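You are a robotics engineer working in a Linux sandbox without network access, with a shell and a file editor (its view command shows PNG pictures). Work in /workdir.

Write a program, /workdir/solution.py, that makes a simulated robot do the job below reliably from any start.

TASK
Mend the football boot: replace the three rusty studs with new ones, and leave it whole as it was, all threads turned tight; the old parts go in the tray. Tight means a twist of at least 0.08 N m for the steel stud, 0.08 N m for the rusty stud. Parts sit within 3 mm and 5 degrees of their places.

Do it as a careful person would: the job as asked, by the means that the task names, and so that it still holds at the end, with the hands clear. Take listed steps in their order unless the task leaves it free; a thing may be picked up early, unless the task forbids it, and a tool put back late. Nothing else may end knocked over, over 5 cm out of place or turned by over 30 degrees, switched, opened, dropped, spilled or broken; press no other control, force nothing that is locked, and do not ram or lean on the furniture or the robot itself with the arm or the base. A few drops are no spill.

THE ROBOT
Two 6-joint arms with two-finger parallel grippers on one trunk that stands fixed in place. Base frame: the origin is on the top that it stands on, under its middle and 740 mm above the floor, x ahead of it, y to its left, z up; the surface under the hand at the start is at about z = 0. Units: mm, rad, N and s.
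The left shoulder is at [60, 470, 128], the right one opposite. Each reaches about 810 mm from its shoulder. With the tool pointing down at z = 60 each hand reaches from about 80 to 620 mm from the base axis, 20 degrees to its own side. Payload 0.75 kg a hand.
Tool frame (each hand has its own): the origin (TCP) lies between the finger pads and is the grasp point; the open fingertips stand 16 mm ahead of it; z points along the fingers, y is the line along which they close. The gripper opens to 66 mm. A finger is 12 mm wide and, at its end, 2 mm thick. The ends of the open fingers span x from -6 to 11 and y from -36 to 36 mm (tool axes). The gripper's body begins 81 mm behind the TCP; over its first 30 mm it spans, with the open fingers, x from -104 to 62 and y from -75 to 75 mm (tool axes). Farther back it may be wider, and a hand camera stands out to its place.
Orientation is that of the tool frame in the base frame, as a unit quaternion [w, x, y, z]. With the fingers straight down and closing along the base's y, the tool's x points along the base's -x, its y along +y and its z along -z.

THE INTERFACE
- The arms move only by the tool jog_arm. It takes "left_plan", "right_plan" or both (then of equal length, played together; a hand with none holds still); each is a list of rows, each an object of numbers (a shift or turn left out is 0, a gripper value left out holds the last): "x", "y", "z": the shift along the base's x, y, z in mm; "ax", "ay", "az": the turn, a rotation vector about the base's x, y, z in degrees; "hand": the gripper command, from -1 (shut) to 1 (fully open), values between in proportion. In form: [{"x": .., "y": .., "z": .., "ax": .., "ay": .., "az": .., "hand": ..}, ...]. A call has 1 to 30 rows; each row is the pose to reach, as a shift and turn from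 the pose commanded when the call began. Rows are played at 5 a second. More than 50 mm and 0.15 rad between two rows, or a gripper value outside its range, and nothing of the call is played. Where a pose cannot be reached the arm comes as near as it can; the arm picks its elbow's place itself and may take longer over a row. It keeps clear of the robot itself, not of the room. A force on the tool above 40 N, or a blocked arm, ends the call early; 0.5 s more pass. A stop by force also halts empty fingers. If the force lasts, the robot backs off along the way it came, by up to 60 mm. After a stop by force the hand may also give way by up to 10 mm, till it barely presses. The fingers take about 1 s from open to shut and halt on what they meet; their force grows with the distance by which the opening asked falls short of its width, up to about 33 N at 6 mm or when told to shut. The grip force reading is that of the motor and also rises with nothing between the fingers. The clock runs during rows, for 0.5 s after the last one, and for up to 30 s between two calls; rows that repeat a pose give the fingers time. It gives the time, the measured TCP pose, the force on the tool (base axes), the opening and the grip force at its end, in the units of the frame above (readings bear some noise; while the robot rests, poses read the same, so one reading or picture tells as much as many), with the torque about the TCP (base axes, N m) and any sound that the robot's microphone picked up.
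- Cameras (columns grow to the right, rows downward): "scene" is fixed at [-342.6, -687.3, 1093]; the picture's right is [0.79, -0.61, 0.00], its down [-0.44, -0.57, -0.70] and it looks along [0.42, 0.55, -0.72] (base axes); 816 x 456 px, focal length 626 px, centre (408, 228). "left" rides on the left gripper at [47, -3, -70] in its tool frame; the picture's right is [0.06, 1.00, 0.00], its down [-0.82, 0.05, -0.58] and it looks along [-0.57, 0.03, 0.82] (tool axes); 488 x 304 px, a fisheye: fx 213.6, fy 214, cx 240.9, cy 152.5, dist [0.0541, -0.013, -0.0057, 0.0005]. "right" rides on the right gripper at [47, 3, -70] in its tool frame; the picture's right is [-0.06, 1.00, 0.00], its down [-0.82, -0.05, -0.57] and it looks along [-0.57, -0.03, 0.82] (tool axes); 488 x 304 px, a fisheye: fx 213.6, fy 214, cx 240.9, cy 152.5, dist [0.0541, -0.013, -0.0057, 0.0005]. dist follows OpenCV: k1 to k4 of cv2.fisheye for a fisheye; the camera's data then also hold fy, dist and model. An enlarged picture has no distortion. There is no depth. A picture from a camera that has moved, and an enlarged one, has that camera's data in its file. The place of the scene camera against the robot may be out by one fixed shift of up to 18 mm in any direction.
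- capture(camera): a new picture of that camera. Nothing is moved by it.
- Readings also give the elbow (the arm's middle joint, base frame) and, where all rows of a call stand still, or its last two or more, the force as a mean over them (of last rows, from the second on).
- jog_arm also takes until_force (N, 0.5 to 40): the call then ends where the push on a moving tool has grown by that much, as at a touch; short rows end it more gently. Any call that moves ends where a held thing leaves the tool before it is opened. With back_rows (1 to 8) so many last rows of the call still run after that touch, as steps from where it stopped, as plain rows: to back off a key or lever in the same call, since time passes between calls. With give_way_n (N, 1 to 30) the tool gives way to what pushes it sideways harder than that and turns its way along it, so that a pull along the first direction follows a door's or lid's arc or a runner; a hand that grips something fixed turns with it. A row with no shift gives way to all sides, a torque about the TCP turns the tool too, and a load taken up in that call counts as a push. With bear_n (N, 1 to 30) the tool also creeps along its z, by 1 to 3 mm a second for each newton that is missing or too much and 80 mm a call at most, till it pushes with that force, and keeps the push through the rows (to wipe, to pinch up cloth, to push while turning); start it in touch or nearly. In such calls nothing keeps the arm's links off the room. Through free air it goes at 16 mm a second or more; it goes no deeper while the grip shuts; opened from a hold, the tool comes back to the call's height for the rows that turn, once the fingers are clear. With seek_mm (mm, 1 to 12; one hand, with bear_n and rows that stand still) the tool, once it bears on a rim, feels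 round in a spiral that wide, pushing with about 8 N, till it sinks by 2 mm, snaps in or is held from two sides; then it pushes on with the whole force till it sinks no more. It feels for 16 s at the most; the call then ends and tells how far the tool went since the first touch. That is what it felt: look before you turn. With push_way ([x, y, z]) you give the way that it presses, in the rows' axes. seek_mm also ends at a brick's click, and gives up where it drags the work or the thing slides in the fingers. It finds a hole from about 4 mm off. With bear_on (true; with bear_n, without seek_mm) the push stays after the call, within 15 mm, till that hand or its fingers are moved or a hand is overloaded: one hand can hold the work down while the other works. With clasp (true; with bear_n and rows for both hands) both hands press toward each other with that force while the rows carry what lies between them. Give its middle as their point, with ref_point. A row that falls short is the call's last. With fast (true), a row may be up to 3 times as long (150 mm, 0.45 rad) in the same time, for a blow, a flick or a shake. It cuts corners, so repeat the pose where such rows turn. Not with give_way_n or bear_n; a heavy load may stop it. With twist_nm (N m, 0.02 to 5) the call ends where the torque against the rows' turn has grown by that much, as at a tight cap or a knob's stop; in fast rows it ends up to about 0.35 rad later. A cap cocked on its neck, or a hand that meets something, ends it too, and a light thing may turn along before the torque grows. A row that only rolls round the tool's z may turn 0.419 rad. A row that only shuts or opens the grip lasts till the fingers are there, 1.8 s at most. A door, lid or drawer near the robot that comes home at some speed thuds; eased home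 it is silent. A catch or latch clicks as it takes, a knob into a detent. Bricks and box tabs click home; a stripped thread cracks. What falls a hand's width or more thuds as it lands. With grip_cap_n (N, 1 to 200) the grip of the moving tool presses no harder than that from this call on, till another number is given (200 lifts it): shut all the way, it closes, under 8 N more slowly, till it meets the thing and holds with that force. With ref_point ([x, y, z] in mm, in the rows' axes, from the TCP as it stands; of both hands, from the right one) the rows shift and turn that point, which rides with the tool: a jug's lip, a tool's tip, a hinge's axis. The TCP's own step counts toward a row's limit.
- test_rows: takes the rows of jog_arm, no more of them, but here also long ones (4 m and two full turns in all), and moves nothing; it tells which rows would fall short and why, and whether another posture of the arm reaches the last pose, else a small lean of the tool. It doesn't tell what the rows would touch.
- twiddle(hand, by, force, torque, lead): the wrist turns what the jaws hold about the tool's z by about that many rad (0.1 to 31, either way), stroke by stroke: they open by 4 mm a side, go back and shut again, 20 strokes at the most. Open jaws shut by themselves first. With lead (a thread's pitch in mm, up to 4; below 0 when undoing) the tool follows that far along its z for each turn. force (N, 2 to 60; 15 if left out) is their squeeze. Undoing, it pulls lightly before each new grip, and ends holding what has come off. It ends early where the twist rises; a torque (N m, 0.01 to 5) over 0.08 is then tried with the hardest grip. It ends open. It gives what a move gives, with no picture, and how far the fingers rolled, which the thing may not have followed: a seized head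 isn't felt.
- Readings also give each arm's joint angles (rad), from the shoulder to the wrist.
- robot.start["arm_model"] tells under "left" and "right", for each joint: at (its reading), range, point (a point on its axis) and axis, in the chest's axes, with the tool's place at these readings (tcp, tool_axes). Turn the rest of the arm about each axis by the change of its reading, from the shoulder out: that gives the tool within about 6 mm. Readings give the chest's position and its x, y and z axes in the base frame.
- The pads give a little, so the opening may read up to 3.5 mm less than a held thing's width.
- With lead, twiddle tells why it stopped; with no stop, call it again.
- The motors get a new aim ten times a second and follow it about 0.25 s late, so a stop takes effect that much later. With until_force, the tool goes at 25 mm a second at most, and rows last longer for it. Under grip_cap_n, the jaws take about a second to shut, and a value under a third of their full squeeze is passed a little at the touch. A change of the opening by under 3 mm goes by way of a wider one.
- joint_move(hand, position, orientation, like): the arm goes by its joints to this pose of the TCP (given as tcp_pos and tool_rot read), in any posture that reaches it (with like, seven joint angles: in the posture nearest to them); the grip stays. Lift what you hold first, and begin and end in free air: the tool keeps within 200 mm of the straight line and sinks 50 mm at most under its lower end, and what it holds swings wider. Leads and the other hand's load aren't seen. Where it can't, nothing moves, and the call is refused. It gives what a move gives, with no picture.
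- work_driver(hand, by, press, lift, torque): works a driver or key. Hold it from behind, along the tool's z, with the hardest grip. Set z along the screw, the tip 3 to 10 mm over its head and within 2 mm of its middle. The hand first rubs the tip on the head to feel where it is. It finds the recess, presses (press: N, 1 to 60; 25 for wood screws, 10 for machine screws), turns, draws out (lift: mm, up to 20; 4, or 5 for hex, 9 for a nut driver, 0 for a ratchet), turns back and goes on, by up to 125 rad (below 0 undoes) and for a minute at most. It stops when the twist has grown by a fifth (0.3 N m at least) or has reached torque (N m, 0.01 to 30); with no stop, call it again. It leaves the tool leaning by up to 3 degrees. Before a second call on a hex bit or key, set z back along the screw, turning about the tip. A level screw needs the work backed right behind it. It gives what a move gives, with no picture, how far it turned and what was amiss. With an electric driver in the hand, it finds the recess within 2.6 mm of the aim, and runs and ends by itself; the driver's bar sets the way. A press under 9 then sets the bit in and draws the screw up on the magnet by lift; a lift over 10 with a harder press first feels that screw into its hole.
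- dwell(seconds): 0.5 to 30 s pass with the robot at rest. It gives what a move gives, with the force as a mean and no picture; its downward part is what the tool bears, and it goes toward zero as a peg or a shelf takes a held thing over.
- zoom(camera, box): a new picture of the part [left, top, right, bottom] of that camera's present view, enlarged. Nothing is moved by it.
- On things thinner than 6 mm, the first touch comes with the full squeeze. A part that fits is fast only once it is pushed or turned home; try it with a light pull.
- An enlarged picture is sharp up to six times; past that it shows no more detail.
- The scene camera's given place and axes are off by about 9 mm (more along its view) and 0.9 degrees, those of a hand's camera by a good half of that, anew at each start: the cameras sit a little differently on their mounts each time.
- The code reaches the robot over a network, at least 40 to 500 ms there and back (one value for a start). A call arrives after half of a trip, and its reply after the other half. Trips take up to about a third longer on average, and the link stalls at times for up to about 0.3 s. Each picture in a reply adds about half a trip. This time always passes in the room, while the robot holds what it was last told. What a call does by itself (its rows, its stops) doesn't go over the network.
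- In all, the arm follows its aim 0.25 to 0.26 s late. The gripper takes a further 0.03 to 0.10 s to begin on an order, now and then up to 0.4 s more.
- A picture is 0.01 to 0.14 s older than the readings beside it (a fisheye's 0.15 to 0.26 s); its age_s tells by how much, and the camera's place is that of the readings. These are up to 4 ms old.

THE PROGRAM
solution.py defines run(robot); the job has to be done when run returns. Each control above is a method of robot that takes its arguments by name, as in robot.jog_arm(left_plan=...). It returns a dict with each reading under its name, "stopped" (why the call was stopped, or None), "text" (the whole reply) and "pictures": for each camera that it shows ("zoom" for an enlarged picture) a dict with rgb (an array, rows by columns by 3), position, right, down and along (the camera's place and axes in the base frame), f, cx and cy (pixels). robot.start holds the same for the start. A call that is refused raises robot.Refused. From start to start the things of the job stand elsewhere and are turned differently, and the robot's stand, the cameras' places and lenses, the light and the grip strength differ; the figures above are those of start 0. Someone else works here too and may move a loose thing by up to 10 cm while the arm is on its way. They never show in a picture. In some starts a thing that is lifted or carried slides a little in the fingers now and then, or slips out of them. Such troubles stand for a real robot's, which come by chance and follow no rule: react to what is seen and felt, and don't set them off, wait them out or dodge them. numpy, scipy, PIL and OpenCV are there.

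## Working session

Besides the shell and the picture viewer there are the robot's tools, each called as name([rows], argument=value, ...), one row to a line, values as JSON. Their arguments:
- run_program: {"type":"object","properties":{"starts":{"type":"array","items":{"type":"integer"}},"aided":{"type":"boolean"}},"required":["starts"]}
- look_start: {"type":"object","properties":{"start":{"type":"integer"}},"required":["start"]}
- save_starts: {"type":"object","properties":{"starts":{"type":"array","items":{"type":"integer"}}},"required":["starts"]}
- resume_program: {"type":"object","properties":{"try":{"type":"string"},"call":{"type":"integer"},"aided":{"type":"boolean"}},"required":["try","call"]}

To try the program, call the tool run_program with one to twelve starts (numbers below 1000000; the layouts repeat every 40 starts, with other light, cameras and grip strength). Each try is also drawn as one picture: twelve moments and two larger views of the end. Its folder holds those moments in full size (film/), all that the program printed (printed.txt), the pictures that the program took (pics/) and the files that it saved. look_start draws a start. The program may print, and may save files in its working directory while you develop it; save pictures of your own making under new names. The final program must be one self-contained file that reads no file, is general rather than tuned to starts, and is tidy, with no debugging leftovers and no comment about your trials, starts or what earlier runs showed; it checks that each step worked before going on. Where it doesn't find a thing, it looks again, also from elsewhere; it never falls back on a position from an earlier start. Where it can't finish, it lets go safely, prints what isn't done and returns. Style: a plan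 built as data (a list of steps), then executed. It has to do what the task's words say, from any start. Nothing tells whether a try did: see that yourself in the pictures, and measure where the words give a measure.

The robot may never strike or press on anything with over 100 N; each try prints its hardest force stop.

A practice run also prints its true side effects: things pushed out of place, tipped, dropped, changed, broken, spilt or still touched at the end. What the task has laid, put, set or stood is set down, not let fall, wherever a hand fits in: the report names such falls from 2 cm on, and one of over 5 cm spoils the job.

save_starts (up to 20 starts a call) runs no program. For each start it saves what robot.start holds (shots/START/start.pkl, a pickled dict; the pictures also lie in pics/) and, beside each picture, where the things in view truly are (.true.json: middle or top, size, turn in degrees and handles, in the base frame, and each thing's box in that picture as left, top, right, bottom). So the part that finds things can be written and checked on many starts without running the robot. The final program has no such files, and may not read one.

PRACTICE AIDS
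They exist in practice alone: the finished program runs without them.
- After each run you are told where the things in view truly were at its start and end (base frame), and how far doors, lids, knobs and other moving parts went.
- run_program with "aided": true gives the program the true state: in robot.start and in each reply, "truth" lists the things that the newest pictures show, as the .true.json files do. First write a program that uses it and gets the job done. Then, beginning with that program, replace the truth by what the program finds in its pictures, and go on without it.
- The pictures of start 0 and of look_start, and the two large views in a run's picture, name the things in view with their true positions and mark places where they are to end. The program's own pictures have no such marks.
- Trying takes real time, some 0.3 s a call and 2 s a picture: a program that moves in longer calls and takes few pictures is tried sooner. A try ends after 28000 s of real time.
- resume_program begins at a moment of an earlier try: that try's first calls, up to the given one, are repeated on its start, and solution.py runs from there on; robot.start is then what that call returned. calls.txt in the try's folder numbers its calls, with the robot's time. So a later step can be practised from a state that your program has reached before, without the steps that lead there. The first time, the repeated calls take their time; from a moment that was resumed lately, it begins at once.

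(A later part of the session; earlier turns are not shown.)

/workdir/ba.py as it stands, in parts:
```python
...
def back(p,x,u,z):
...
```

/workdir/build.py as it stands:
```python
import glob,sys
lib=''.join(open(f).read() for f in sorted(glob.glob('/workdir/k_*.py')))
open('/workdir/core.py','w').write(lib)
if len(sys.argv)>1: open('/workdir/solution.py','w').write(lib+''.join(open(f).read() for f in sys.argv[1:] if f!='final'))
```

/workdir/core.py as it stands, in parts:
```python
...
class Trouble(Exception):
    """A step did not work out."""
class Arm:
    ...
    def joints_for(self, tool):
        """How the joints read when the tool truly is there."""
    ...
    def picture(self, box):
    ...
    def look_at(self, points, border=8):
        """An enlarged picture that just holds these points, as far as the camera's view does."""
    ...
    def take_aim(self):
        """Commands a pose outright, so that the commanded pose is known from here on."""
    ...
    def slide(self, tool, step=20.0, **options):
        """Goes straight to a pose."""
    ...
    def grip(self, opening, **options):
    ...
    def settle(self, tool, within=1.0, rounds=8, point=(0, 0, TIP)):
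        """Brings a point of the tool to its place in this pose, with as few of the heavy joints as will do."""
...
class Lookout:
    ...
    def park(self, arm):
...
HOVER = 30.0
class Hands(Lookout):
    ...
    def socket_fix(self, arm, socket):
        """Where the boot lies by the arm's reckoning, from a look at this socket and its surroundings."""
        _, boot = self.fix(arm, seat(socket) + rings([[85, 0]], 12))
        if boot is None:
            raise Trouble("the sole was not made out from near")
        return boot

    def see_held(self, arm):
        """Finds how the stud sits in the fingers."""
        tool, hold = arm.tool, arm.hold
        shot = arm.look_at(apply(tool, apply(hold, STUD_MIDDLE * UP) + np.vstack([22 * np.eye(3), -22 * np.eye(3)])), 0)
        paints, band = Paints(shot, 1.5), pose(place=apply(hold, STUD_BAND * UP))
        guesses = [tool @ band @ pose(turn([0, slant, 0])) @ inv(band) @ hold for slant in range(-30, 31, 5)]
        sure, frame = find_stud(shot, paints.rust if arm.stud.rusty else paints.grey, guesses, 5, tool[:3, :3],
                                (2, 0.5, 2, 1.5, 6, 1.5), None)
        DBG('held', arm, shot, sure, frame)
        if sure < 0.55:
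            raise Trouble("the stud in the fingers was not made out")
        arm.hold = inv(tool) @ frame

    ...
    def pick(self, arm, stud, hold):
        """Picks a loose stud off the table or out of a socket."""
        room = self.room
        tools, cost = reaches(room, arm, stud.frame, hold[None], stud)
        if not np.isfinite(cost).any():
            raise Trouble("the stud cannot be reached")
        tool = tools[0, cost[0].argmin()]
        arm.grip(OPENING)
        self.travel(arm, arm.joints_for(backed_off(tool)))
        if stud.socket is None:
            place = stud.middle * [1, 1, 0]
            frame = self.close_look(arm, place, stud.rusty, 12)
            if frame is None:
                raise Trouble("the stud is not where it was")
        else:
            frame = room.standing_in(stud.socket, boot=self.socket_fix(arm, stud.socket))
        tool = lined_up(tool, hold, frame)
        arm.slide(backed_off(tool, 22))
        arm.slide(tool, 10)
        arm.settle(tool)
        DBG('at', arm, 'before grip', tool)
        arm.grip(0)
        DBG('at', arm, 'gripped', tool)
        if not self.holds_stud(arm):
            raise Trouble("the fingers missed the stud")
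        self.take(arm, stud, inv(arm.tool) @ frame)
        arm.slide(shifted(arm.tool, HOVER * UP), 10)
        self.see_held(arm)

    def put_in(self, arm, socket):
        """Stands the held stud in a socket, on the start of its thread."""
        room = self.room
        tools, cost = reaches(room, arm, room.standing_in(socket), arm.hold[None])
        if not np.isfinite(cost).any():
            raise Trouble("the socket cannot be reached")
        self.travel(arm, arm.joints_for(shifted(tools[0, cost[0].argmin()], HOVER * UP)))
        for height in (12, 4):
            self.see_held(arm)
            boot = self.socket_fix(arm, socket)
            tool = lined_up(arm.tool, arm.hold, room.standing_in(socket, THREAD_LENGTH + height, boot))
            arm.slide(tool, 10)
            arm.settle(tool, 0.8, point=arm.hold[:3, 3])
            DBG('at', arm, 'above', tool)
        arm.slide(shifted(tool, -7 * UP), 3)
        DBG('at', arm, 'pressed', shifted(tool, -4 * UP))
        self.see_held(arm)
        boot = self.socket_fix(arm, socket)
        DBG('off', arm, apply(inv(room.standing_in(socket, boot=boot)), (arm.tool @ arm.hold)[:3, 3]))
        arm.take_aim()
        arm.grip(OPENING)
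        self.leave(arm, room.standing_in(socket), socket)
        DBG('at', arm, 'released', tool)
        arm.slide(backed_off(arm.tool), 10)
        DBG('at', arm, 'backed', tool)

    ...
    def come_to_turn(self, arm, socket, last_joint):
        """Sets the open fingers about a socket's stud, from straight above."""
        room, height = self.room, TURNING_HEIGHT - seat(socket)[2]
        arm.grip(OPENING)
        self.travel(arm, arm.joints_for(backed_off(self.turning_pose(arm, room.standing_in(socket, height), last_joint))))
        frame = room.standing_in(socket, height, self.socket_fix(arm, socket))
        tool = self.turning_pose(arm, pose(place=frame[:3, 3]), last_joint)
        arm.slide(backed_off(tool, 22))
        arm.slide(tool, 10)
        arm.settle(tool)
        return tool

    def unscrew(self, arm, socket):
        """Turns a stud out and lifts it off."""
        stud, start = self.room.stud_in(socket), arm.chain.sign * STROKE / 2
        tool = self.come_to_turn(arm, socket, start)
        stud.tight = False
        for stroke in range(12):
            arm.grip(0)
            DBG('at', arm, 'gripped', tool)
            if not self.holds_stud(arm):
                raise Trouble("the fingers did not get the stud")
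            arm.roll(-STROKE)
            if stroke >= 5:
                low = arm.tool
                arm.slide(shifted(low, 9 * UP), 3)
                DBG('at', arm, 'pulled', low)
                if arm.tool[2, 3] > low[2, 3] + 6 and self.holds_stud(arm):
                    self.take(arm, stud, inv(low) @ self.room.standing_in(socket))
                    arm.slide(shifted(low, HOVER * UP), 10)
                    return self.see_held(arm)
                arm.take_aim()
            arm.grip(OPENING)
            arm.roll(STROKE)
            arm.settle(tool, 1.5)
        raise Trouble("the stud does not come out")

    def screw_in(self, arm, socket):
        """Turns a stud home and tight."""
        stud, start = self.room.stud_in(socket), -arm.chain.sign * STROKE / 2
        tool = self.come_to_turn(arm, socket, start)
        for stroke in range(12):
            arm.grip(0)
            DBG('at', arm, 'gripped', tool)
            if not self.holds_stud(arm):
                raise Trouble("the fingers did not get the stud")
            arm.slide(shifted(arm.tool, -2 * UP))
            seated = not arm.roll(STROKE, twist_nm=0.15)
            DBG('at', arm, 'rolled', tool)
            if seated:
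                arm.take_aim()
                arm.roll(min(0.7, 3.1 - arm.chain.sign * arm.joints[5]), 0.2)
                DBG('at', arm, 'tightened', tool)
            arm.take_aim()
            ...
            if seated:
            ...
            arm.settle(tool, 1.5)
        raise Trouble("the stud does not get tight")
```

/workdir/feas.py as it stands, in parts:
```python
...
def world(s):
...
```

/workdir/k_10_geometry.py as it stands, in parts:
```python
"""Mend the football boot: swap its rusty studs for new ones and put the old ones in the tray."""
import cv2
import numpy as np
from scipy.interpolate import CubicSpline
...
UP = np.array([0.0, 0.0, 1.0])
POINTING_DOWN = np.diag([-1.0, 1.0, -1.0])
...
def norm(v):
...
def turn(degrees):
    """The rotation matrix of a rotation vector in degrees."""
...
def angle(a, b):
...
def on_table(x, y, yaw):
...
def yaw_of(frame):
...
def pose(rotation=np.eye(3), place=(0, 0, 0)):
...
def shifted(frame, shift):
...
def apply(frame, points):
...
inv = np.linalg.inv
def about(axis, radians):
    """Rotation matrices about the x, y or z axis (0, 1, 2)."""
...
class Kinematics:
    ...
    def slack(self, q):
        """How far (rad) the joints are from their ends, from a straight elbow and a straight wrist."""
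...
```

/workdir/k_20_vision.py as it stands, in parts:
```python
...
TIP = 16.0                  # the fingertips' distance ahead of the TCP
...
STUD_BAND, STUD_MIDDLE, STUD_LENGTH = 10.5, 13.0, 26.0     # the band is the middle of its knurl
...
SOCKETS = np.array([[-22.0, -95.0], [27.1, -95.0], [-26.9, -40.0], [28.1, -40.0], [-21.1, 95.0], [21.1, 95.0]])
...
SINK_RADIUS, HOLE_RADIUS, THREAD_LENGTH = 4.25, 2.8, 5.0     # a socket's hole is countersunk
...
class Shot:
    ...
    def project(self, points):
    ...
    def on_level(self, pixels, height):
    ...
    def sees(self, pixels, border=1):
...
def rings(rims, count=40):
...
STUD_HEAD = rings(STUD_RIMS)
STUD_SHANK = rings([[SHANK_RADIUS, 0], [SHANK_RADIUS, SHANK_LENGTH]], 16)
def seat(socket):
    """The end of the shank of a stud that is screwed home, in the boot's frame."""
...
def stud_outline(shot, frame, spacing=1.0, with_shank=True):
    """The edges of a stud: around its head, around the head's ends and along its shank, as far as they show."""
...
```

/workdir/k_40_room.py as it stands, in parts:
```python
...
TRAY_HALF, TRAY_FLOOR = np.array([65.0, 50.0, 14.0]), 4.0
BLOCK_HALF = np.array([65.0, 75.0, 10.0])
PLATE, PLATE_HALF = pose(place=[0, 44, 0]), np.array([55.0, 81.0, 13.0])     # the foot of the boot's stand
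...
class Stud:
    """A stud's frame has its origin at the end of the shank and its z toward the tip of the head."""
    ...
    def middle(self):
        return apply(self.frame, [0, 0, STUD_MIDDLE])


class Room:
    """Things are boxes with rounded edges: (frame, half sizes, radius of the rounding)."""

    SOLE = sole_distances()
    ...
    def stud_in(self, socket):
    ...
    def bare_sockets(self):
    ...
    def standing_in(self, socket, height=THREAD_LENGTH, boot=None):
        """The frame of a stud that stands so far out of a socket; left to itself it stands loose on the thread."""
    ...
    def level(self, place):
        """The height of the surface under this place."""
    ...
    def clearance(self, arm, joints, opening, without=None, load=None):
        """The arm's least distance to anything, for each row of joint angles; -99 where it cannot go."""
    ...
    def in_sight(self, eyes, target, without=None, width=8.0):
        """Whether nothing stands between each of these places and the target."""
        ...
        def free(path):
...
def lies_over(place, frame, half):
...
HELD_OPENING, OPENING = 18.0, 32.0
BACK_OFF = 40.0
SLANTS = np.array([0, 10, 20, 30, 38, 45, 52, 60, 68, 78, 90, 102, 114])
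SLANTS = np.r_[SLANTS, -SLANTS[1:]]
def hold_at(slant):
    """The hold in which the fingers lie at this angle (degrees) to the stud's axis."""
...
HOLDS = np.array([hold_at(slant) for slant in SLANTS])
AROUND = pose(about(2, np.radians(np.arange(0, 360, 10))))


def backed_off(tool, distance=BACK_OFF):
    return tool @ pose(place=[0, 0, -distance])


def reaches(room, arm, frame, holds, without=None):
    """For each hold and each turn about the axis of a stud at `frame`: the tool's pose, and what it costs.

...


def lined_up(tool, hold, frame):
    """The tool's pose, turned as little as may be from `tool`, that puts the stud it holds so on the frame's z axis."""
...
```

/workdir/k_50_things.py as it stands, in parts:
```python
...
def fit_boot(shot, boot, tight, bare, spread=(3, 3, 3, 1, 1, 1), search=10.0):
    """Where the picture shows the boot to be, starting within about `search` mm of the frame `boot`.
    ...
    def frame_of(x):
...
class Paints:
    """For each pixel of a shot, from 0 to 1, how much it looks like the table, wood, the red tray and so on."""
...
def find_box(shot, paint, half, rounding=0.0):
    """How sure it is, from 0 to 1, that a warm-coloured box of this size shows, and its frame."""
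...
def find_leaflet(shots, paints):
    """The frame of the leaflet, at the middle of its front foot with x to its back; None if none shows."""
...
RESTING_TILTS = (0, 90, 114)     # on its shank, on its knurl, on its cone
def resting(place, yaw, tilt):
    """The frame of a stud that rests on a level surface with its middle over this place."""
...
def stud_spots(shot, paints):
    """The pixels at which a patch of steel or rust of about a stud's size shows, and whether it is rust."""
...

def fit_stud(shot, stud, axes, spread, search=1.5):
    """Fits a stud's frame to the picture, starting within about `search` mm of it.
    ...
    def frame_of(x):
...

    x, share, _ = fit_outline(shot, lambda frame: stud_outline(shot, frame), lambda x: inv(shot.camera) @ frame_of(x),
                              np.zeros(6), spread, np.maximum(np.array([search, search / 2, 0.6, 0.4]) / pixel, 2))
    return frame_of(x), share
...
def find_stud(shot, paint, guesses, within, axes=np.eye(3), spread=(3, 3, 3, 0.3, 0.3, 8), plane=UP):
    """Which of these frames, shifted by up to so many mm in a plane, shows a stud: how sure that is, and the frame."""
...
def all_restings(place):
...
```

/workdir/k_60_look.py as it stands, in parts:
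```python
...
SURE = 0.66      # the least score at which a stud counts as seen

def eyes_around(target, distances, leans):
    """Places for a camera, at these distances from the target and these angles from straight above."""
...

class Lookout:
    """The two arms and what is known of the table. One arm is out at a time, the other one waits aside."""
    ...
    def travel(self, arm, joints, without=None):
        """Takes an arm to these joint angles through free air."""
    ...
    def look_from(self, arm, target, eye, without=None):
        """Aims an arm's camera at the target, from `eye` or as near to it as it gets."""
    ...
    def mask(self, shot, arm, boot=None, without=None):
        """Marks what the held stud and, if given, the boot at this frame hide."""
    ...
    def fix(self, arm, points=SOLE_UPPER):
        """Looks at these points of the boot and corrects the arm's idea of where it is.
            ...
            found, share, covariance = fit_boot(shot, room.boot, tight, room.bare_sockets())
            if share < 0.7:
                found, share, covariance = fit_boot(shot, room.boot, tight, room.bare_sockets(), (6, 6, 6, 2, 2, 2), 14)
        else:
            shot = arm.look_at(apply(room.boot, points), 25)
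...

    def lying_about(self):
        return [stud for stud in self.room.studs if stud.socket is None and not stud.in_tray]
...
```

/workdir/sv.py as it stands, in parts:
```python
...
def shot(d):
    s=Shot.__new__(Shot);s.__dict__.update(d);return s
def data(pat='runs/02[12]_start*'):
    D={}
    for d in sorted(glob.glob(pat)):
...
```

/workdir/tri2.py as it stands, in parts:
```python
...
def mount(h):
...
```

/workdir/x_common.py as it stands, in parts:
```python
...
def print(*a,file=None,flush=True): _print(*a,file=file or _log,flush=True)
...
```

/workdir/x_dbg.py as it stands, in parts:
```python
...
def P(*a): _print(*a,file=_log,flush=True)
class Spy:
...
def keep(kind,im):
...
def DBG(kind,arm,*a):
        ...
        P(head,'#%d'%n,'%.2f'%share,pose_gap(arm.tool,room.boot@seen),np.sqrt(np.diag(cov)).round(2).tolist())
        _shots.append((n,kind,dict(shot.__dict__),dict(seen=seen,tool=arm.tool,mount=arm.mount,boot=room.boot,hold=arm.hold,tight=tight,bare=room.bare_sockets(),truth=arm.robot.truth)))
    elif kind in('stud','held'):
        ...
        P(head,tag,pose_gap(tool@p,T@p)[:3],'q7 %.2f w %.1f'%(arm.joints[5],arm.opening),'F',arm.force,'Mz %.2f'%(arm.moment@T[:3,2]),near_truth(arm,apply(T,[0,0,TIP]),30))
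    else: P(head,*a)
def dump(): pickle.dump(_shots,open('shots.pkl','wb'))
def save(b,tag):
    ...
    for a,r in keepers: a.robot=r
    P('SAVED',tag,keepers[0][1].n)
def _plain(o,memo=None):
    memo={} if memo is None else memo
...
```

```bash
cd /workdir && python3 - <<'E'
s=open('k_10_geometry.py').read()
s=s.replace("import cv2\n","import copy\nimport itertools\n\nimport cv2\n")
open('k_10_geometry.py','w').write(s)

s=open('k_40_room.py').read()
i=s.index("def reaches(room");j=s.index("def lined_up")
s=s[:i]+'''def cost_of(room, arm, tools, without=None):
    """How awkward it is to grip or let go at these poses of the tool; inf where it cannot be done.

    The open hand must have room there and on its way back, and the shut one on its way up.
    """
    flat = tools.reshape(-1, 4, 4)
    joints = arm.joints_for(flat)
    gap = room.clearance(arm, joints, OPENING, without)
    for moved, opening in ((backed_off(flat, 15), OPENING), (backed_off(flat), OPENING),
                           (shifted(flat, 12 * UP), HELD_OPENING), (shifted(flat, HOVER * UP), HELD_OPENING)):
        some = gap > 0
        there = arm.joints_for(moved[some])
        steady = np.abs(there - joints[some]).max(axis=1) < 0.6
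        gap[some] = np.minimum(gap[some], np.where(steady, room.clearance(arm, there, opening, without), -99))
    cramped = 12 / (np.clip(gap, 0, 15) + 1) + 0.1 / np.clip(arm.chain.slack(joints), 0.03, 0.3)
    low_view = np.maximum(angle(flat[:, :3, :3] @ (arm.mount[:3, 3] - [0, 0, TIP]), UP) - 40, 0) / 20
    cost = cramped + low_view ** 2 + angle(-flat[:, :3, 2], UP) / 60
    return np.where(gap > 1, cost, np.inf).reshape(tools.shape[:-2])


def reaches(room, arm, frame, holds, without=None):
    """For each hold and each turn about the axis of a stud at `frame`: the tool's pose, and what it costs."""
    tools = frame @ AROUND @ inv(holds)[:, None]
    return tools, cost_of(room, arm, tools, without)


def layings(room, arm, hold, places):
    """For each place and each attitude of the tool: its pose when the stud it holds rests there, and what it costs."""
    stud = pose(ATTITUDES) @ hold
    lowest = apply(stud, np.vstack([STUD_HEAD, STUD_SHANK]))[..., 2].min(axis=1)
    tools = pose(ATTITUDES, places[:, None] - np.c_[apply(stud, [STUD_MIDDLE * UP])[:, 0, :2], lowest])
    room_there = room.distance(places + STUD_MIDDLE * UP)[:, None]
    return tools, cost_of(room, arm, tools) + np.where(room_there > 12, 60 / np.clip(room_there, 12, 40), np.inf)


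def cheapest(tools, cost):
    if not np.isfinite(cost).any():
        raise Trouble("there is no room for the hand")
    return tools[np.unravel_index(cost.argmin(), cost.shape)]


def turning_pose(arm, stud, last_joint):
    """The tool upright about a stud that is screwed home at this frame, with the arm's last joint so."""
    tool = pose(POINTING_DOWN, stud[:3, 3] + (TURNING_HEIGHT + TIP) * UP)
    roll = arm.chain.sign * (np.asarray(last_joint) - arm.joints_for(tool)[5])
    return tool @ pose(about(2, np.nan_to_num(roll))) @ pose(place=[-0.6, 0, 0])


'''+s[j:]
s=s.replace('''BACK_OFF = 40.0
''','''BACK_OFF, HOVER = 40.0, 30.0
STROKE = 5.6              # rad of the last joint
TURNING_HEIGHT = 10.3     # of the fingertips on a stud that is home; they so stay clear of the socket's boss
''')
s=s.replace('''AROUND = pose(about(2, np.radians(np.arange(0, 360, 10))))
''','''AROUND = pose(about(2, np.radians(np.arange(0, 360, 10))))
ATTITUDES = np.array([turn([0, 0, heading]) @ turn([0, lean, 0]) @ POINTING_DOWN
                      for lean in (-45, -30, -15, 0, 15, 30, 45, 58) for heading in range(0, 360, 15)])
TRAY_PLACES = np.array([[x, y, TRAY_FLOOR] for x in (-34, -17, 0, 17, 34) for y in (-18, 0, 18)])
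''')
open('k_40_room.py','w').write(s)

s=open('k_60_look.py').read()
i=s.index("def eyes_around");j=s.index("class Lookout")
s=s[:i]+s[j:]
s=s.replace('''            if share < 0.7:
                found, share, covariance = fit_boot(shot, room.boot, tight, room.bare_sockets(), (6, 6, 6, 2, 2, 2), 14)
''','''            for x, y in ((6, 0), (-6, 0), (0, 6), (0, -6)) if share < 0.75 else ():
                guess = shifted(room.boot, shot.camera[:3, :3] @ [x, y, 0])
                found, share, covariance = max((found, share, covariance), fit_boot(shot, guess, tight, room.bare_sockets()),
                                               key=lambda fit: fit[1])
''')
i=s.index("    def lying_about");
s=s[:i]+'''    def stud_near(self, place):
        return next((stud for stud in self.room.studs if norm(place - stud.middle) < 14), None)

    def close_look(self, arm, middle, rusty, within, guesses, plane=UP):
        """Enlarges a place; how sure it is that a stud rests within so many mm of it, and that stud's frame."""
        shot = self.mask(arm.look_at(middle + (within + 20) * np.vstack([np.eye(3), -np.eye(3)]), 0), arm, self.room.boot)
        if not shot.sees(shot.project(middle), 20):
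            return 0.0, None
        paints = Paints(shot, 1.5)
        sure, frame = find_stud(shot, paints.rust if rusty else paints.grey, guesses, within, plane=plane)
        DBG('stud', arm, shot, sure, frame)
        return sure, frame

    def scan(self, arm):
        """Takes in the tray, the block and the loose studs that the camera has before it."""
        room = self.room
        shot = self.mask(arm.picture([114, 0, 374, 260]), arm, room.boot)
        paints, eye = Paints(shot), shot.camera[:3, 3]
        for name, paint, half, rounding in (("tray", paints.red, TRAY_HALF, 12), ("block", paints.wood, BLOCK_HALF, 0)):
            sure, frame = find_box(shot, paint, half, rounding)
            DBG('box', arm, name, '%.2f' % sure, frame is not None and frame[:3, 3])
            if sure > min(self.sureness[name], 0.7) and sure > 0.25:
                self.sureness[name] = sure
                setattr(room, name, on_table(*frame[:2, 3], yaw_of(frame)))
        DBG('wide', arm, shot, room)
        spots = []
        for pixel, rusty in stud_spots(shot, paints):
            place = shot.on_level(pixel, STUD_MIDDLE + room.level(shot.on_level(pixel, 25)))
            if angle(eye - place, UP) < 40 and not lies_over(place, room.boot @ PLATE, PLATE_HALF):
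                spots.append((place, rusty))
        for stud in [stud for stud in room.studs if stud.socket is None and not stud.in_tray]:
            in_view = shot.sees(shot.project(stud.middle + rings([[18, 0]], 8)), 8).all() and angle(eye - stud.middle, UP) < 30
            if in_view and room.in_sight(eye[None], stud.middle, stud)[0]:
                if all(norm(place - stud.middle) > 14 for place, _ in spots):
                    spots.append((stud.middle, stud.rusty))
                    room.studs.remove(stud)
        for place, rusty in spots:
            if self.stud_near(place) is None:
                sure, frame = self.close_look(arm, place, rusty, 8, all_restings(np.r_[place[:2], room.level(place)]))
                if sure > SURE and self.stud_near(apply(frame, STUD_MIDDLE * UP)) is None:
                    room.studs.append(Stud(frame, rusty))
        return shot, paints

    def survey(self):
        """Looks over the whole table from above."""
        room, (x, y) = self.room, self.room.boot[:2, 3]
        right, left = self.arms
        views = []
        for arm, x, y in ((left, x - 110, 230), (left, x + 100, 230), (right, x + 100, y - 20), (right, x - 100, y - 20),
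                          (right, 150, -230), (right, 340, -250), (right, 230, -420)):
            if self.look_from(arm, [x, y, 0], [x, y, 385]):
                views.append(self.scan(arm))
        room.leaflet = find_leaflet(*zip(*views))
        room.surveyed = True
'''
open('k_60_look.py','w').write(s)
E
cat > k_70_hands.py <<'E'


# ---------------------------------------------------------------------------------------------
# Handling studs.
# ---------------------------------------------------------------------------------------------

class Hands(Lookout):

    def holds_stud(self, arm):
        return 15.0 < arm.opening < 19.8

    def shut_on_stud(self, arm):
        arm.grip(0)
        DBG('at', arm, 'gripped', arm.tool)
        if not self.holds_stud(arm):
            raise Trouble("the fingers missed the stud")

    def socket_fix(self, arm, socket):
        """Where the boot lies by the arm's reckoning, from a look at this socket and its surroundings."""
        _, boot = self.fix(arm, seat(socket) + rings([[85, 0]], 12))
        if boot is None:
            raise Trouble("the sole was not made out from near")
        return boot

    def see_held(self, arm):
        """Finds how the stud sits in the fingers."""
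        tool, hold = arm.tool, arm.hold
        if not self.holds_stud(arm):
            raise Trouble("the stud has slipped out of the fingers")
        shot = arm.look_at(apply(tool, apply(hold, STUD_MIDDLE * UP) + np.vstack([22 * np.eye(3), -22 * np.eye(3)])), 0)
        paints, band = Paints(shot, 1.5), pose(place=apply(hold, STUD_BAND * UP))
        guesses = [tool @ band @ pose(turn([0, slant, 0])) @ inv(band) @ hold for slant in range(-30, 31, 5)]
        sure, frame = find_stud(shot, paints.rust if arm.stud.rusty else paints.grey, guesses, 5, tool[:3, :3],
                                (3, 0.5, 3, 1.5, 6, 1.5), None)
        DBG('held', arm, shot, sure, frame)
        if sure < 0.55:
            raise Trouble("the stud in the fingers was not made out")
        arm.hold = inv(tool) @ frame

    def see_loose(self, arm, stud):
        """The frame of a stud that the open fingers are about to take, by the arm's reckoning."""
        if stud.socket is not None:
            return self.room.standing_in(stud.socket, boot=self.socket_fix(arm, stud.socket))
        middle = pose(place=stud.middle)
        guesses = [middle @ pose(turn([0, 0, yaw])) @ inv(middle) @ stud.frame for yaw in range(-20, 21, 10)]
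        sure, frame = self.close_look(arm, stud.middle, stud.rusty, 12, guesses, None)
        if sure < SURE:
            self.lose(stud)
            raise Trouble("a stud is not where it was")
        stud.frame = frame
        return frame

    def lose(self, stud):
        if stud in self.room.studs:
            self.room.studs.remove(stud)
        self.last_seen = stud.middle

    def lift_off(self, arm, stud, frame):
        """Tries the gripped stud with a light pull, and lifts it if it is free."""
        low = arm.tool
        arm.slide(shifted(low, 9 * UP), 3)
        DBG('at', arm, 'pulled', low)
        if arm.tool[2, 3] < low[2, 3] + 5 or not self.holds_stud(arm):
            arm.take_aim()
            return False
        self.room.studs.remove(stud)
        arm.stud, arm.hold = stud, inv(low) @ frame
        stud.socket, stud.threaded = None, False
        arm.slide(shifted(low, HOVER * UP), 10)
        self.see_held(arm)
        return True

    def let_go(self, arm, frame, socket=None):
        """Opens the fingers without pushing the stud aside, and draws them back."""
        arm.take_aim()
        arm.grip(OPENING)
        stud, arm.stud, arm.hold = arm.stud, None, None
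        stud.frame, stud.socket = frame, socket
        self.room.studs.append(stud)
        DBG('at', arm, 'released', arm.tool)
        arm.slide(backed_off(arm.tool), 10)
        DBG('at', arm, 'backed', backed_off(arm.tool, -40))
        return stud

    def pick(self, arm, stud, slant):
        """Picks a loose stud off the table or out of a socket."""
        if stud not in self.room.studs:
            raise Trouble("a stud is not where it was")
        hold = hold_at(slant)
        tool = cheapest(*reaches(self.room, arm, stud.frame, hold[None], stud))
        arm.grip(OPENING)
        self.travel(arm, arm.joints_for(backed_off(tool)))
        for distance in (20, 0):
            frame = self.see_loose(arm, stud)
            tool = lined_up(tool, hold, frame)
            arm.slide(backed_off(tool, distance), 10)
        arm.settle(tool)
        DBG('at', arm, 'before grip', tool)
        self.shut_on_stud(arm)
        if not self.lift_off(arm, stud, frame):
            stud.threaded = stud.socket is not None
            raise Trouble("the stud did not come along")

    def yields(self, arm):
        """Pushes the held stud to four sides while it bears down; tells how far it went each way."""
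        middle, places = arm.tool, []
        for way in ((1, 0), (0, 1), (-1, 0), (0, -1), (1, 0)):
            arm.slide(shifted(middle, np.r_[3.5 * np.array(way), -3]))
            places.append((arm.tool @ arm.hold)[:3, 3])
            DBG('at', arm, 'wiggle', middle)
        return np.ptp(places[1:], axis=0)

    def put_in(self, arm, socket):
        """Stands the held stud in a socket, on the start of its thread."""
        room = self.room
        tool = cheapest(*reaches(room, arm, room.standing_in(socket), arm.hold[None]))
        self.travel(arm, arm.joints_for(shifted(tool, HOVER * UP)))
        for attempt in range(4):
            for height in (12, 4):
                self.see_held(arm)
                boot = self.socket_fix(arm, socket)
                tool = lined_up(arm.tool, arm.hold, room.standing_in(socket, THREAD_LENGTH + height, boot))
                arm.slide(tool, 10)
                arm.settle(tool, 0.8, point=arm.hold[:3, 3])
                DBG('at', arm, 'above', tool)
            arm.slide(shifted(tool, -7 * UP), 3)
            DBG('at', arm, 'pressed', shifted(tool, -4 * UP))
            self.see_held(arm)
            off = apply(inv(room.standing_in(socket, boot=self.socket_fix(arm, socket))), (arm.tool @ arm.hold)[:3, 3])
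            DBG('off', arm, off)
            if norm(off[:2]) < 1.5 and off[2] < 1.5:
                self.let_go(arm, room.standing_in(socket), socket)
                return
            arm.slide(shifted(arm.tool, 12 * UP), 4)
        raise Trouble("the stud does not find the hole")

    def lay_down(self, arm, places):
        """Sets the held stud down at the best of these places."""
        tool = cheapest(*layings(self.room, arm, arm.hold, places))
        self.travel(arm, arm.joints_for(shifted(tool, HOVER * UP)))
        arm.slide(shifted(tool, 10 * UP), 10)
        arm.slide(shifted(tool, -8 * UP), 3, until_force=4)
        DBG('at', arm, 'laid', tool)
        return self.let_go(arm, arm.tool @ arm.hold)

    def lay_in_tray(self, arm):
        room = self.room
        middle = room.tray[:3, 3]
        if self.look_from(arm, middle, middle + [0, 0, 280]):
            self.scan(arm)
        self.see_held(arm)
        self.lay_down(arm, apply(room.tray, TRAY_PLACES)).in_tray = True
        if self.look_from(arm, middle, middle + [0, 0, 200]):
            self.scan(arm)

    def come_to_turn(self, arm, socket, last_joint):
        """Sets the open fingers about a socket's stud, from straight above."""
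        room = self.room
        arm.grip(OPENING)
        self.travel(arm, arm.joints_for(backed_off(turning_pose(arm, room.standing_in(socket, 0), last_joint))))
        tool = turning_pose(arm, room.standing_in(socket, 0, self.socket_fix(arm, socket)), last_joint)
        arm.slide(backed_off(tool, 22))
        arm.slide(tool, 10)
        arm.settle(tool)
        return tool

    def unscrew(self, arm, socket):
        """Turns a stud out and lifts it off."""
        stud = self.room.stud_in(socket)
        tool = self.come_to_turn(arm, socket, arm.chain.sign * STROKE / 2)
        sure_strokes, stud.tight = 6 * stud.tight, False
        for stroke in range(12):
            self.shut_on_stud(arm)
            arm.roll(-STROKE)
            if stroke >= sure_strokes and self.lift_off(arm, stud, lined_under(arm.tool, tool)):
                return
            arm.grip(OPENING)
            arm.roll(STROKE)
            arm.settle(tool, 1.5)
        raise Trouble("the stud does not come out")

    def height_of(self, arm, socket):
        """How far a stud stands out of its socket, as seen from near."""
        home = self.room.standing_in(socket, 0, self.socket_fix(arm, socket))
        shot = arm.look_at(apply(home, STUD_MIDDLE * UP + 24 * np.vstack([np.eye(3), -np.eye(3)])), 0)
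        fits = [fit_stud(shot, shifted(home, height * UP), np.eye(3), (0.2, 0.2, 2, 0.1, 0.1, 0.1), with_shank=False)
                for height in (0, 2.5, 5)]
        frame, share = max(fits, key=lambda fit: fit[1])
        DBG('stud', arm, shot, share, frame)
        DBG('height', arm, apply(inv(home), frame[:3, 3]))
        return apply(inv(home), frame[:3, 3])[2] if share > 0.5 else np.nan

    def screw_in(self, arm, socket):
        """Turns a stud home and tight."""
        stud, start = self.room.stud_in(socket), -arm.chain.sign * STROKE / 2
        tool = self.come_to_turn(arm, socket, start)
        stud.threaded, seated = True, False
        for _ in range(14):
            self.shut_on_stud(arm)
            if seated:
                arm.roll(1.0, 0.1)
            else:
                arm.slide(shifted(arm.tool, -2 * UP))
                stopped = not arm.roll(STROKE, twist_nm=0.15)
            twist = -arm.moment @ arm.tool[:3, 2]
            DBG('at', arm, 'rolled', tool)
            arm.take_aim()
            arm.grip(OPENING)
            if seated and abs(twist) > 0.13:
                break
            seated = not seated and (stopped or abs(twist) > 0.1)
            arm.roll(arm.chain.sign * (start - arm.joints[5]))
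            arm.settle(tool, 1.5)
        else:
            raise Trouble("the stud does not get tight")
        arm.slide(backed_off(arm.tool), 10)
        if not self.height_of(arm, socket) < 1.5:
            raise Trouble("the stud is not home")
        stud.tight, stud.frame = True, self.room.standing_in(socket, 0)


def lined_under(tool, turning):
    """The frame of a stud that stands loose in its socket under the turning tool."""
    return pose(place=np.r_[apply(tool, [0, 0, TIP])[:2], turning[2, 3] - TIP - TURNING_HEIGHT + THREAD_LENGTH])
E
cat > k_80_plan.py <<'E'


# ---------------------------------------------------------------------------------------------
# The plan: a list of steps, each a verb of Hands with its arguments.
# ---------------------------------------------------------------------------------------------

class Planner:
    """Finds the cheapest way to take the old studs to the tray and new ones to the sockets.

    Where one arm cannot do it all, it stands the stud in a bare socket and the other arm goes on.
    Costs are tables with a row for each arm and a column for each of SLANTS; a last column is for a stud now held.
    """

    TRAY, HANDOVER, LEFT_UNDONE = "tray", 6.0, 1000.0

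    def __init__(self, room, arms):
        self.arms = arms
        self.open = [k for k in range(len(SOCKETS)) if not (room.stud_in(k) and room.stud_in(k).done)]
        self.studs = [stud for stud in room.studs + [arm.stud for arm in arms] if stud and not stud.done]
        self.free = frozenset(room.bare_sockets())
        full = copy.copy(room)
        full.studs = [stud for stud in room.studs if stud.socket not in self.open]
        full.studs += [Stud(room.standing_in(k), False, k) for k in self.open]
        self.costs, self.turning, self.routes = {}, {}, {}
        for k in self.open:
            self.costs[k] = self.gripping(full, full.stud_in(k))
            self.turning[k] = np.array([cost_of(full, arm, turning_pose(arm, room.standing_in(k, 0), np.linspace(-1, 1, 13) * STROKE / 2),
                                                full.stud_in(k)).max() for arm in arms])
        self.costs[self.TRAY] = np.array([[np.inf if room.tray is None else
                                           layings(full, arm, HOLDS[0], apply(room.tray, TRAY_PLACES)).__getitem__(1).min()] for arm in arms])
        for stud in self.studs:
            self.costs[stud] = self.first_grip(full, stud)

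    def gripping(self, room, stud):
        holds = [np.concatenate([HOLDS, [HOLDS[0] if arm.hold is None else arm.hold]]) for arm in self.arms]
        return np.array([reaches(room, arm, stud.frame, some, stud)[1].min(axis=1) for arm, some in zip(self.arms, holds)])

    def first_grip(self, room, stud):
        cost = np.full((len(self.arms), len(SLANTS) + 1), np.inf)
        if self.holder(stud) is not None:
            cost[self.arms.index(self.holder(stud)), -1] = 0
        elif stud.threaded:
            cost[:, 0] = self.turning[stud.socket]
        else:
            cost[:, :-1] = (self.gripping(room, stud) if stud.socket is None else self.costs[stud.socket])[:, :-1]
        return cost

    def holder(self, stud):
        return next((arm for arm in self.arms if arm.stud is stud), None)

    def leg(self, stud, source, goal):
        """Carries a stud from where it is, or from a socket, to a socket or the tray."""
        cost = self.costs[source] + self.costs[goal]
        if source is not stud:
            cost[:, -1] = np.inf
        row, column = np.unravel_index(cost.argmin(), cost.shape)
        arm = self.arms[row]
        steps = [("lay_in_tray", arm) if goal == self.TRAY else ("put_in", arm, goal)]
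        if source is stud and stud.threaded:
            steps.insert(0, ("unscrew", arm, stud.socket))
        elif column < len(SLANTS):
            steps.insert(0, ("pick", arm, stud, SLANTS[column]))
        return cost.min() + self.HANDOVER, steps

    def route(self, stud, goal, free):
        """The cost and the steps of the best way for one stud, by way of any of the free sockets."""
        routes = [(0.0, [])] if goal == stud.socket else []
        for count in range(3):
            for between in itertools.permutations(free, count):
                stops = (stud, *between, goal)
                costs, steps = zip(*(self.leg(stud, a, b) for a, b in zip(stops, stops[1:])))
                routes.append((sum(costs), sum(steps, [])))
        cost, steps = min(routes, key=lambda route: route[0])
        if goal == self.TRAY:
            return cost, steps
        return cost + self.turning[goal].min(), steps + [("screw_in", self.arms[self.turning[goal].argmin()], goal)]

    def best(self, studs, free):
        """The cost and the steps of the best order: a held stud first, then the old ones, then the new ones."""
        first = [stud for stud in studs if self.holder(stud)] or [stud for stud in studs if stud.rusty] or studs
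        plans = [] if first else [(self.LEFT_UNDONE * len(free), [])]
        for stud in first:
            others, sockets = [other for other in studs if other is not stud], free | {stud.socket} - {None}
            for goal in [self.TRAY] if stud.rusty else sockets:
                cost, steps = self.route(stud, goal, sockets - {goal})
                if np.isfinite(cost):
                    more_cost, more_steps = self.best(others, sockets - {goal})
                    plans.append((cost + more_cost, steps + more_steps))
            if not plans:
                more_cost, more_steps = self.best(others, free)
                plans.append((self.LEFT_UNDONE + more_cost, [("lay_aside", self.holder(stud))] if self.holder(stud) else more_steps))
        return min(plans, key=lambda plan: plan[0])

    def steps(self):
        return self.best(self.studs, self.free)[1]
E
python3 - <<'E'
import os
os.chdir('/workdir')
s=open('k_80_plan.py').read()
s=s.replace("layings(full, arm, HOLDS[0], apply(room.tray, TRAY_PLACES)).__getitem__(1).min()","layings(full, arm, HOLDS[0], apply(room.tray, TRAY_PLACES))[1].min()")
open('k_80_plan.py','w').write(s)
s=open('k_40_room.py').read()
s=s.replace('''        return apply(self.frame, [0, 0, STUD_MIDDLE])
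''','''        return apply(self.frame, [0, 0, STUD_MIDDLE])

    @property
    def done(self):
        return self.in_tray if self.rusty else self.tight
''')
open('k_40_room.py','w').write(s)
s=open('k_50_things.py').read()
s=s.replace("def fit_stud(shot, stud, axes, spread, search=1.5):","def fit_stud(shot, stud, axes, spread, search=2.0, with_shank=True):")
s=s.replace("lambda frame: stud_outline(shot, frame), lambda x: inv(shot.camera) @ frame_of(x),\n                              np.zeros(6)","lambda frame: stud_outline(shot, frame, 1.0, with_shank),\n                              lambda x: inv(shot.camera) @ frame_of(x), np.zeros(6)")
open('k_50_things.py','w').write(s)
E
python3 build.py
cat > pl.py <<'E'
from feas import *
def name(st): return ' '.join((a.name[0] if isinstance(a,Arm) else 's' if isinstance(a,Stud) else str(a)) for a in st).replace('lay_in_tray','TRAY').replace('unscrew','U').replace('screw_in','S').replace('put_in','in')
rng=np.random.default_rng(int(sys.argv[1]))
for s in map(int,sys.argv[2:]) if len(sys.argv)>2 else range(40):
    arms,room,loose=world(s);arms=arms[::-1];room.block=room.boot@pose(place=[20,-275,0])
    for t in loose: room.studs.append(Stud(resting(t['centre'][:2]+[0],rng.uniform(0,360),min(RESTING_TILTS,key=lambda a:abs(a-t['tilt']))),False))
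    t=time.time();p=Planner(room,arms);c,steps=p.best(p.studs,p.free)
    print(s,len(loose),room.tray is not None,'%.0f %.1fs'%(c,time.time()-t),'; '.join(name(x) for x in steps))
E
python3 pl.py 0
```

```text
0 3 True 74 3.7s U l 2; TRAY l; U r 1; in r 2; pick l s 0; TRAY l; U l 5; TRAY l; pick r s -38; in r 5; S l 5; pick r s 0; in r 2; S l 2; pick r s -10; in r 1; S r 1
1 3 True 88 3.0s U r 2; in r 2; pick l s 10; TRAY l; U r 1; in r 2; pick l s 10; TRAY l; U l 5; TRAY l; pick r s -68; in r 1; S r 1; pick r s -10; in r 5; S l 5; pick r s 0; in r 2; S r 2
2 3 True 72 3.4s U l 2; TRAY l; U r 1; in r 2; pick l s 0; TRAY l; U l 5; TRAY l; pick r s 0; in r 1; S r 1; pick r s 0; in r 2; S r 2; pick l s 0; in l 5; S l 5
3 3 True 64 3.5s U r 1; TRAY r; U r 2; TRAY r; U l 5; TRAY l; pick r s 0; in r 1; S r 1; pick l s -30; in l 5; S l 5; pick r s 0; in r 2; S r 2
4 3 True 73 3.4s U l 2; TRAY l; U r 1; in r 2; pick l s 0; TRAY l; U l 5; TRAY l; pick r s 0; in r 1; S r 1; pick r s 0; in r 2; S l 2; pick l s -20; in l 5; S l 5
5 3 True 73 3.0s U r 1; TRAY r; U r 2; TRAY r; U l 5; TRAY l; pick r s -90; in r 2; S r 2; pick r s -20; in r 5; S l 5; pick r s 0; in r 1; S r 1
6 3 True 83 3.1s U r 2; in r 2; pick l s 10; TRAY l; U l 5; TRAY l; U r 1; in r 2; pick l s 10; TRAY l; pick r s 0; in r 1; S r 1; pick r s -20; in r 5; S l 5; pick r s 0; in r 2; S r 2
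7 3 True 83 3.1s U r 2; in r 2; pick l s -30; TRAY l; U l 5; TRAY l; U r 1; in r 2; pick l s -30; TRAY l; pick r s 0; in r 1; S r 1; pick r s -10; in r 5; S l 5; pick r s 0; in r 2; S r 2
8 3 True 65 3.2s U l 1; TRAY l; U l 2; TRAY l; U l 5; TRAY l; pick l s -30; in l 2; S l 2; pick r s -10; in r 1; S l 1; pick l s -10; in l 5; S l 5
9 3 True 70 2.9s U r 1; TRAY r; U r 2; TRAY r; U l 5; TRAY l; pick r s 0; in r 1; S r 1; pick r s 0; in r 2; S r 2; pick r s -38; in r 5; S l 5
10 3 True 69 3.2s U r 1; TRAY r; U l 2; TRAY l; U l 5; TRAY l; pick r s 0; in r 1; S r 1; pick l s 0; in l 5; S l 5; pick r s -78; in r 2; S l 2
11 3 True 76 2.9s U r 1; in r 1; pick l s -10; TRAY l; U l 2; TRAY l; U l 5; TRAY l; pick r s 0; in r 1; S r 1; pick r s -68; in r 5; S l 5; pick r s -10; in r 2; S l 2
12 3 True 84 3.1s U r 2; in r 2; pick l s -10; TRAY l; U r 1; in r 2; pick l s -10; TRAY l; U l 5; TRAY l; pick r s 0; in r 1; S r 1; pick r s -38; in r 2; S r 2; pick l s -10; in l 5; S l 5
13 3 True 2059 3.1s U l 5; TRAY l; U r 1; TRAY r; U r 2; TRAY r; pick r s 0; in r 1; S r 1; pick r s 0; in r 2; S r 2
14 3 True 74 3.1s U r 1; TRAY r; U r 2; TRAY r; U l 5; TRAY l; pick r s -30; in r 5; S l 5; pick r s 0; in r 1; S r 1; pick r s 0; in r 2; S r 2
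15 2 True 1067 2.5s U r 1; TRAY r; U r 2; TRAY r; U l 5; TRAY l; pick r s -90; in r 2; S r 2; pick r s -30; in r 5; S l 5
16 3 True 74 3.3s U l 2; TRAY l; U r 1; in r 2; pick l s 0; TRAY l; U l 5; TRAY l; pick r s -38; in r 5; S l 5; pick r s 0; in r 1; S r 1; pick r s 0; in r 2; S l 2
17 2 True 1073 2.8s U r 2; in r 2; pick l s -10; TRAY l; U r 1; in r 2; pick l s -10; TRAY l; U l 5; TRAY l; pick r s 0; in r 1; S r 1; pick r s -78; in r 2; S r 2
18 3 True 84 3.0s U r 2; in r 2; pick l s -30; TRAY l; U r 1; in r 2; pick l s -30; TRAY l; U l 5; TRAY l; pick r s 0; in r 1; S r 1; pick l s -30; in l 5; S l 5; pick r s 0; in r 2; S r 2
19 3 True 2053 3.5s U l 1; TRAY l; U l 2; TRAY l; U l 5; TRAY l; pick r s 0; in r 1; S r 1; pick r s 0; in r 2; S r 2
20 2 True 1071 2.9s U r 2; in r 2; pick l s -20; TRAY l; U l 5; TRAY l; U r 1; in r 2; pick l s -20; TRAY l; pick r s 0; in r 1; S r 1; pick r s 0; in r 2; S r 2
21 3 True 68 3.2s U r 1; TRAY r; U r 2; TRAY r; U l 5; TRAY l; pick r s 0; in r 1; S r 1; pick r s -20; in r 2; S r 2; pick r s -30; in r 5; S l 5
22 3 True 79 3.1s U r 1; TRAY r; U l 2; TRAY l; U l 5; TRAY l; pick l s -78; in l 5; S l 5; pick l s 0; in l 2; S l 2; pick l s -38; in l 1; S r 1
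23 3 False 6000 1.7s 
24 3 True 70 3.2s U r 1; TRAY r; U r 2; TRAY r; U l 5; TRAY l; pick r s 0; in r 1; S r 1; pick r s 0; in r 2; S r 2; pick r s -20; in r 5; S l 5
25 3 True 65 3.3s U l 1; TRAY l; U l 2; TRAY l; U l 5; TRAY l; pick r s 0; in r 1; S l 1; pick l s -10; in l 2; S l 2; pick l s -38; in l 5; S l 5
26 3 True 68 2.5s U l 1; TRAY l; U l 2; TRAY l; U l 5; TRAY l; pick l s 0; in l 5; S l 5; pick r s -10; in r 1; S l 1; pick r s -20; in r 2; S l 2
27 3 True 87 2.8s U r 2; in r 2; pick l s -30; TRAY l; U r 1; in r 2; pick l s -30; TRAY l; U l 5; TRAY l; pick r s 0; in r 1; S r 1; pick r s 0; in r 2; S r 2; pick r s -78; in r 5; S l 5
28 3 False 6000 2.1s 
29 3 True 73 3.2s U r 1; TRAY r; U l 2; TRAY l; U l 5; TRAY l; pick l s -20; in l 5; S l 5; pick r s 0; in r 1; S r 1; pick r s -78; in r 2; S l 2
30 3 False 6000 2.0s 
31 3 True 2062 3.0s U l 2; TRAY l; U r 1; in r 2; pick l s 0; TRAY l; U l 5; TRAY l; pick r s 0; in r 1; S r 1; pick l s -10; in l 2; S l 2
32 3 True 74 3.2s U l 2; TRAY l; U r 1; TRAY r; U l 5; TRAY l; pick r s -20; in r 1; S r 1; pick r s -90; in r 2; S l 2; pick l s -20; in l 5; S l 5
33 3 True 68 3.2s U r 1; TRAY r; U l 5; TRAY l; U r 2; TRAY r; pick r s -20; in r 5; S l 5; pick r s 0; in r 1; S r 1; pick r s 0; in r 2; S r 2
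34 3 True 69 3.2s U l 5; TRAY l; U l 2; TRAY l; U r 1; TRAY r; pick l s -38; in l 5; S l 5; pick r s 0; in r 1; S r 1; pick r s -10; in r 2; S l 2
35 3 True 65 3.1s U r 1; TRAY r; U l 2; TRAY l; U l 5; TRAY l; pick r s -30; in r 5; S l 5; pick r s 0; in r 1; S r 1; pick r s 0; in r 2; S r 2
36 3 True 76 3.4s U l 2; TRAY l; U r 1; in r 2; pick l s 0; TRAY l; U l 5; TRAY l; pick r s -10; in r 1; S r 1; pick r s 0; in r 2; S l 2; pick r s -20; in r 5; S l 5
37 3 True 75 3.2s U l 2; TRAY l; U r 1; in r 2; pick l s 0; TRAY l; U l 5; TRAY l; pick l s -30; in l 5; S l 5; pick r s -38; in r 1; S r 1; pick r s 0; in r 2; S l 2
38 3 True 83 3.1s U r 2; in r 2; pick l s -10; TRAY l; U r 1; in r 2; pick l s -10; TRAY l; U l 5; TRAY l; pick l s -38; in l 5; S l 5; pick r s 0; in r 1; S r 1; pick r s 0; in r 2; S r 2
39 3 True 67 3.0s U r 1; TRAY r; U r 2; TRAY r; U l 5; TRAY l; pick l s -20; in l 5; S l 5; pick r s 0; in r 1; S r 1; pick r s 0; in r 2; S r 2
```

```bash
cd /workdir && cat > k_90_job.py <<'E'


# ---------------------------------------------------------------------------------------------
# The job.
# ---------------------------------------------------------------------------------------------

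OPENING_STEPS = [("ready",), ("find_boot",), ("learn_arms",), ("survey",)]
MOST_PLANS = 25


class Job(Hands):

    def execute(self, steps):
        for verb, *arguments in steps:
            DBG('step', self.arms[0], self, verb, arguments)
            getattr(self, verb)(*arguments)

    def back_out(self):
        """After a mishap: notes a stud that is gone from the fingers, and takes the hands out of tight places."""
        for arm in self.out:
            arm.take_aim()
            if arm.stud is not None and not self.holds_stud(arm):
                self.last_seen = apply(arm.tool, TIP * UP)
                arm.stud = arm.hold = None
            if arm.stud is None and arm.opening < OPENING - 2:
                arm.grip(OPENING)
            if self.room.clearance(arm, arm.joints[None], arm.opening, load=arm.hold)[0] < 20:
                arm.slide(backed_off(arm.tool, HOVER) if arm.stud is None else shifted(arm.tool, HOVER * UP), 10)

    def missing(self):
        """How many old and how many new studs are not accounted for."""
        studs = [stud for stud in self.room.studs + [arm.stud for arm in self.arms] if stud is not None]
        old = sum(stud.rusty for stud in studs)
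        return max(0, self.old_count - old), max(0, len(SOCKETS) - (len(studs) - old))

    def search(self):
        """Looks over the table, first near the place of the last mishap, till all that is needed has been found."""
        places = np.array([[x, y, 0] for x in (110, 250, 390) for y in range(-480, 361, 140)], float)
        places = np.vstack([self.last_seen * [1, 1, 0], places])
        for place in places[np.argsort(norm(places - places[0]))]:
            if self.room.tray is not None and not any(self.missing()):
                return
            for arm in sorted(self.arms, key=lambda arm: norm(arm.chain.shoulder - place) - 150 * (arm in self.out)):
                if self.look_from(arm, place, place + 300 * UP):
                    self.scan(arm)
                    break

    def work(self):
        self.execute(OPENING_STEPS)
        self.old_count = sum(stud.rusty for stud in self.room.studs)
        self.last_seen = self.room.boot[:3, 3]
        self.carry_on()

    def carry_on(self):
        for _ in range(MOST_PLANS):
            try:
                self.search()
                plan = Planner(self.room, self.arms).steps()
                DBG('plan', self.arms[0], plan)
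                if not plan:
                    return
                self.execute(plan)
            except Trouble as trouble:
                print("Trouble:", trouble)
                DBG('TROUBLE', self.arms[0], trouble)
                self.back_out()
E
cat > x_5.py <<'E'
def run(robot):
    robot=Spy(robot);b=None
    try:
        b=Job(robot);b.work()
        for a in b.out: b.park(a)
    except Exception: P(traceback.format_exc());_print('CRASH')
    dump()
E
python3 - <<'E'
s=open('/workdir/x_dbg.py').read()
s=s.replace("    else: P(head,*a)","""    elif kind=='wide':
        shot,room=a;n=keep(kind,shot.rgb[...,::-1]);P(head,'#%d'%n);_shots.append((n,kind,dict(shot.__dict__),dict(tray=room.tray,boot=room.boot,truth=arm.robot.truth,hold=arm.hold)))
    elif kind=='step':
        b,verb,args=a;P('=====',head,stepname((verb,*args)))
        if b.room.surveyed: save(b,'s%d'%arm.robot.n)
    elif kind=='plan': P(head,'; '.join(stepname(x) for x in a[0]))
    else: P(head,*a)
def stepname(st): return ' '.join((a.name[0] if isinstance(a,Arm) else str(a.middle.round()) if isinstance(a,Stud) else str(a)) for a in st)""")
s=s.replace("    P('SAVED',tag,keepers[0][1].n)\n","")
s=s.replace("        _shots.append((n,kind,dict(shot.__dict__)","        _shots.append((n,kind,slim(shot)").replace("_shots.append((n,kind,dict(shot.__dict__)","_shots.append((n,kind,slim(shot)")
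s=s.replace("def dump(): pickle.dump(_shots,open('shots.pkl','wb'))","""def slim(shot):
    d=dict(shot.__dict__);d['rgb']=cv2.imencode('.png',shot.rgb)[1];d['hidden']=cv2.imencode('.png',shot.hidden)[1];return d
def dump(): pickle.dump(_shots,open('shots.pkl','wb'))""")
open('/workdir/x_dbg.py','w').write(s)
s=open('/workdir/sv.py').read()
s=s.replace("s.__dict__.update(d);return s","s.__dict__.update(d)\n    if s.rgb.ndim<3: s.rgb=cv2.imdecode(s.rgb,1);s.hidden=cv2.imdecode(s.hidden,0)\n    return s")
open('/workdir/sv.py','w').write(s)
E
python3 build.py x_dbg.py x_5.py; df -h /workdir | tail -1; du -sh runs
```

```text
/dev/vda        252G  2.4G   79G   3% /
862M	runs
```

run_program(starts=[0], aided=true)

```text
start 0: the program ran to its end; ended at 845 s after 594 calls; force stops 0; side effects: none; picture: runs/026_start0/film.png
truly, at the start (base frame, mm): steel stud middle [169.0, 110.0, 164.0], turned -90.0 degrees; steel stud middle [245.0, -118.0, 13.0], turned 5.0 degrees; steel stud middle [97.0, -140.0, 13.0], turned -70.0 degrees; steel stud middle [218.0, -25.0, 164.0], turned -90.0 degrees; steel stud middle [168.0, -80.0, 164.0], turned -90.0 degrees; steel stud middle [266.0, -153.0, 13.0], turned -178.0 degrees; rusty stud middle [211.0, 110.0, 164.0], turned -90.0 degrees; rusty stud middle [163.0, -25.0, 164.0], turned -90.0 degrees; rusty stud middle [217.0, -80.0, 164.0], turned -90.0 degrees; scrap tray top [240.0, 240.0, 4.0], turned 160.0 degrees; leaflet middle [430.0, -102.0, 133.0], turned -83.0 degrees; tray middle [240.0, 240.0, 14.0], turned 160.0 degrees
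truly, at the end (base frame, mm): steel stud middle [169.0, 110.0, 164.0], turned -90.0 degrees; steel stud middle [211.0, 110.0, 164.0], turned -30.0 degrees; steel stud middle [217.0, -80.0, 164.0], turned -161.0 degrees; steel stud middle [218.0, -25.0, 164.0], turned -90.0 degrees; steel stud middle [168.0, -80.0, 164.0], turned -90.0 degrees; steel stud middle [163.0, -25.0, 164.0], turned -26.0 degrees; rusty stud middle [275.0, 229.0, 17.0], turned -123.0 degrees; rusty stud middle [243.0, 238.0, 17.0], turned -51.0 degrees; rusty stud middle [213.0, 251.0, 17.0], turned -27.0 degrees; scrap tray top [240.0, 240.0, 4.0], turned 160.0 degrees; tray middle [240.0, 240.0, 14.0], turned 160.0 degrees
```

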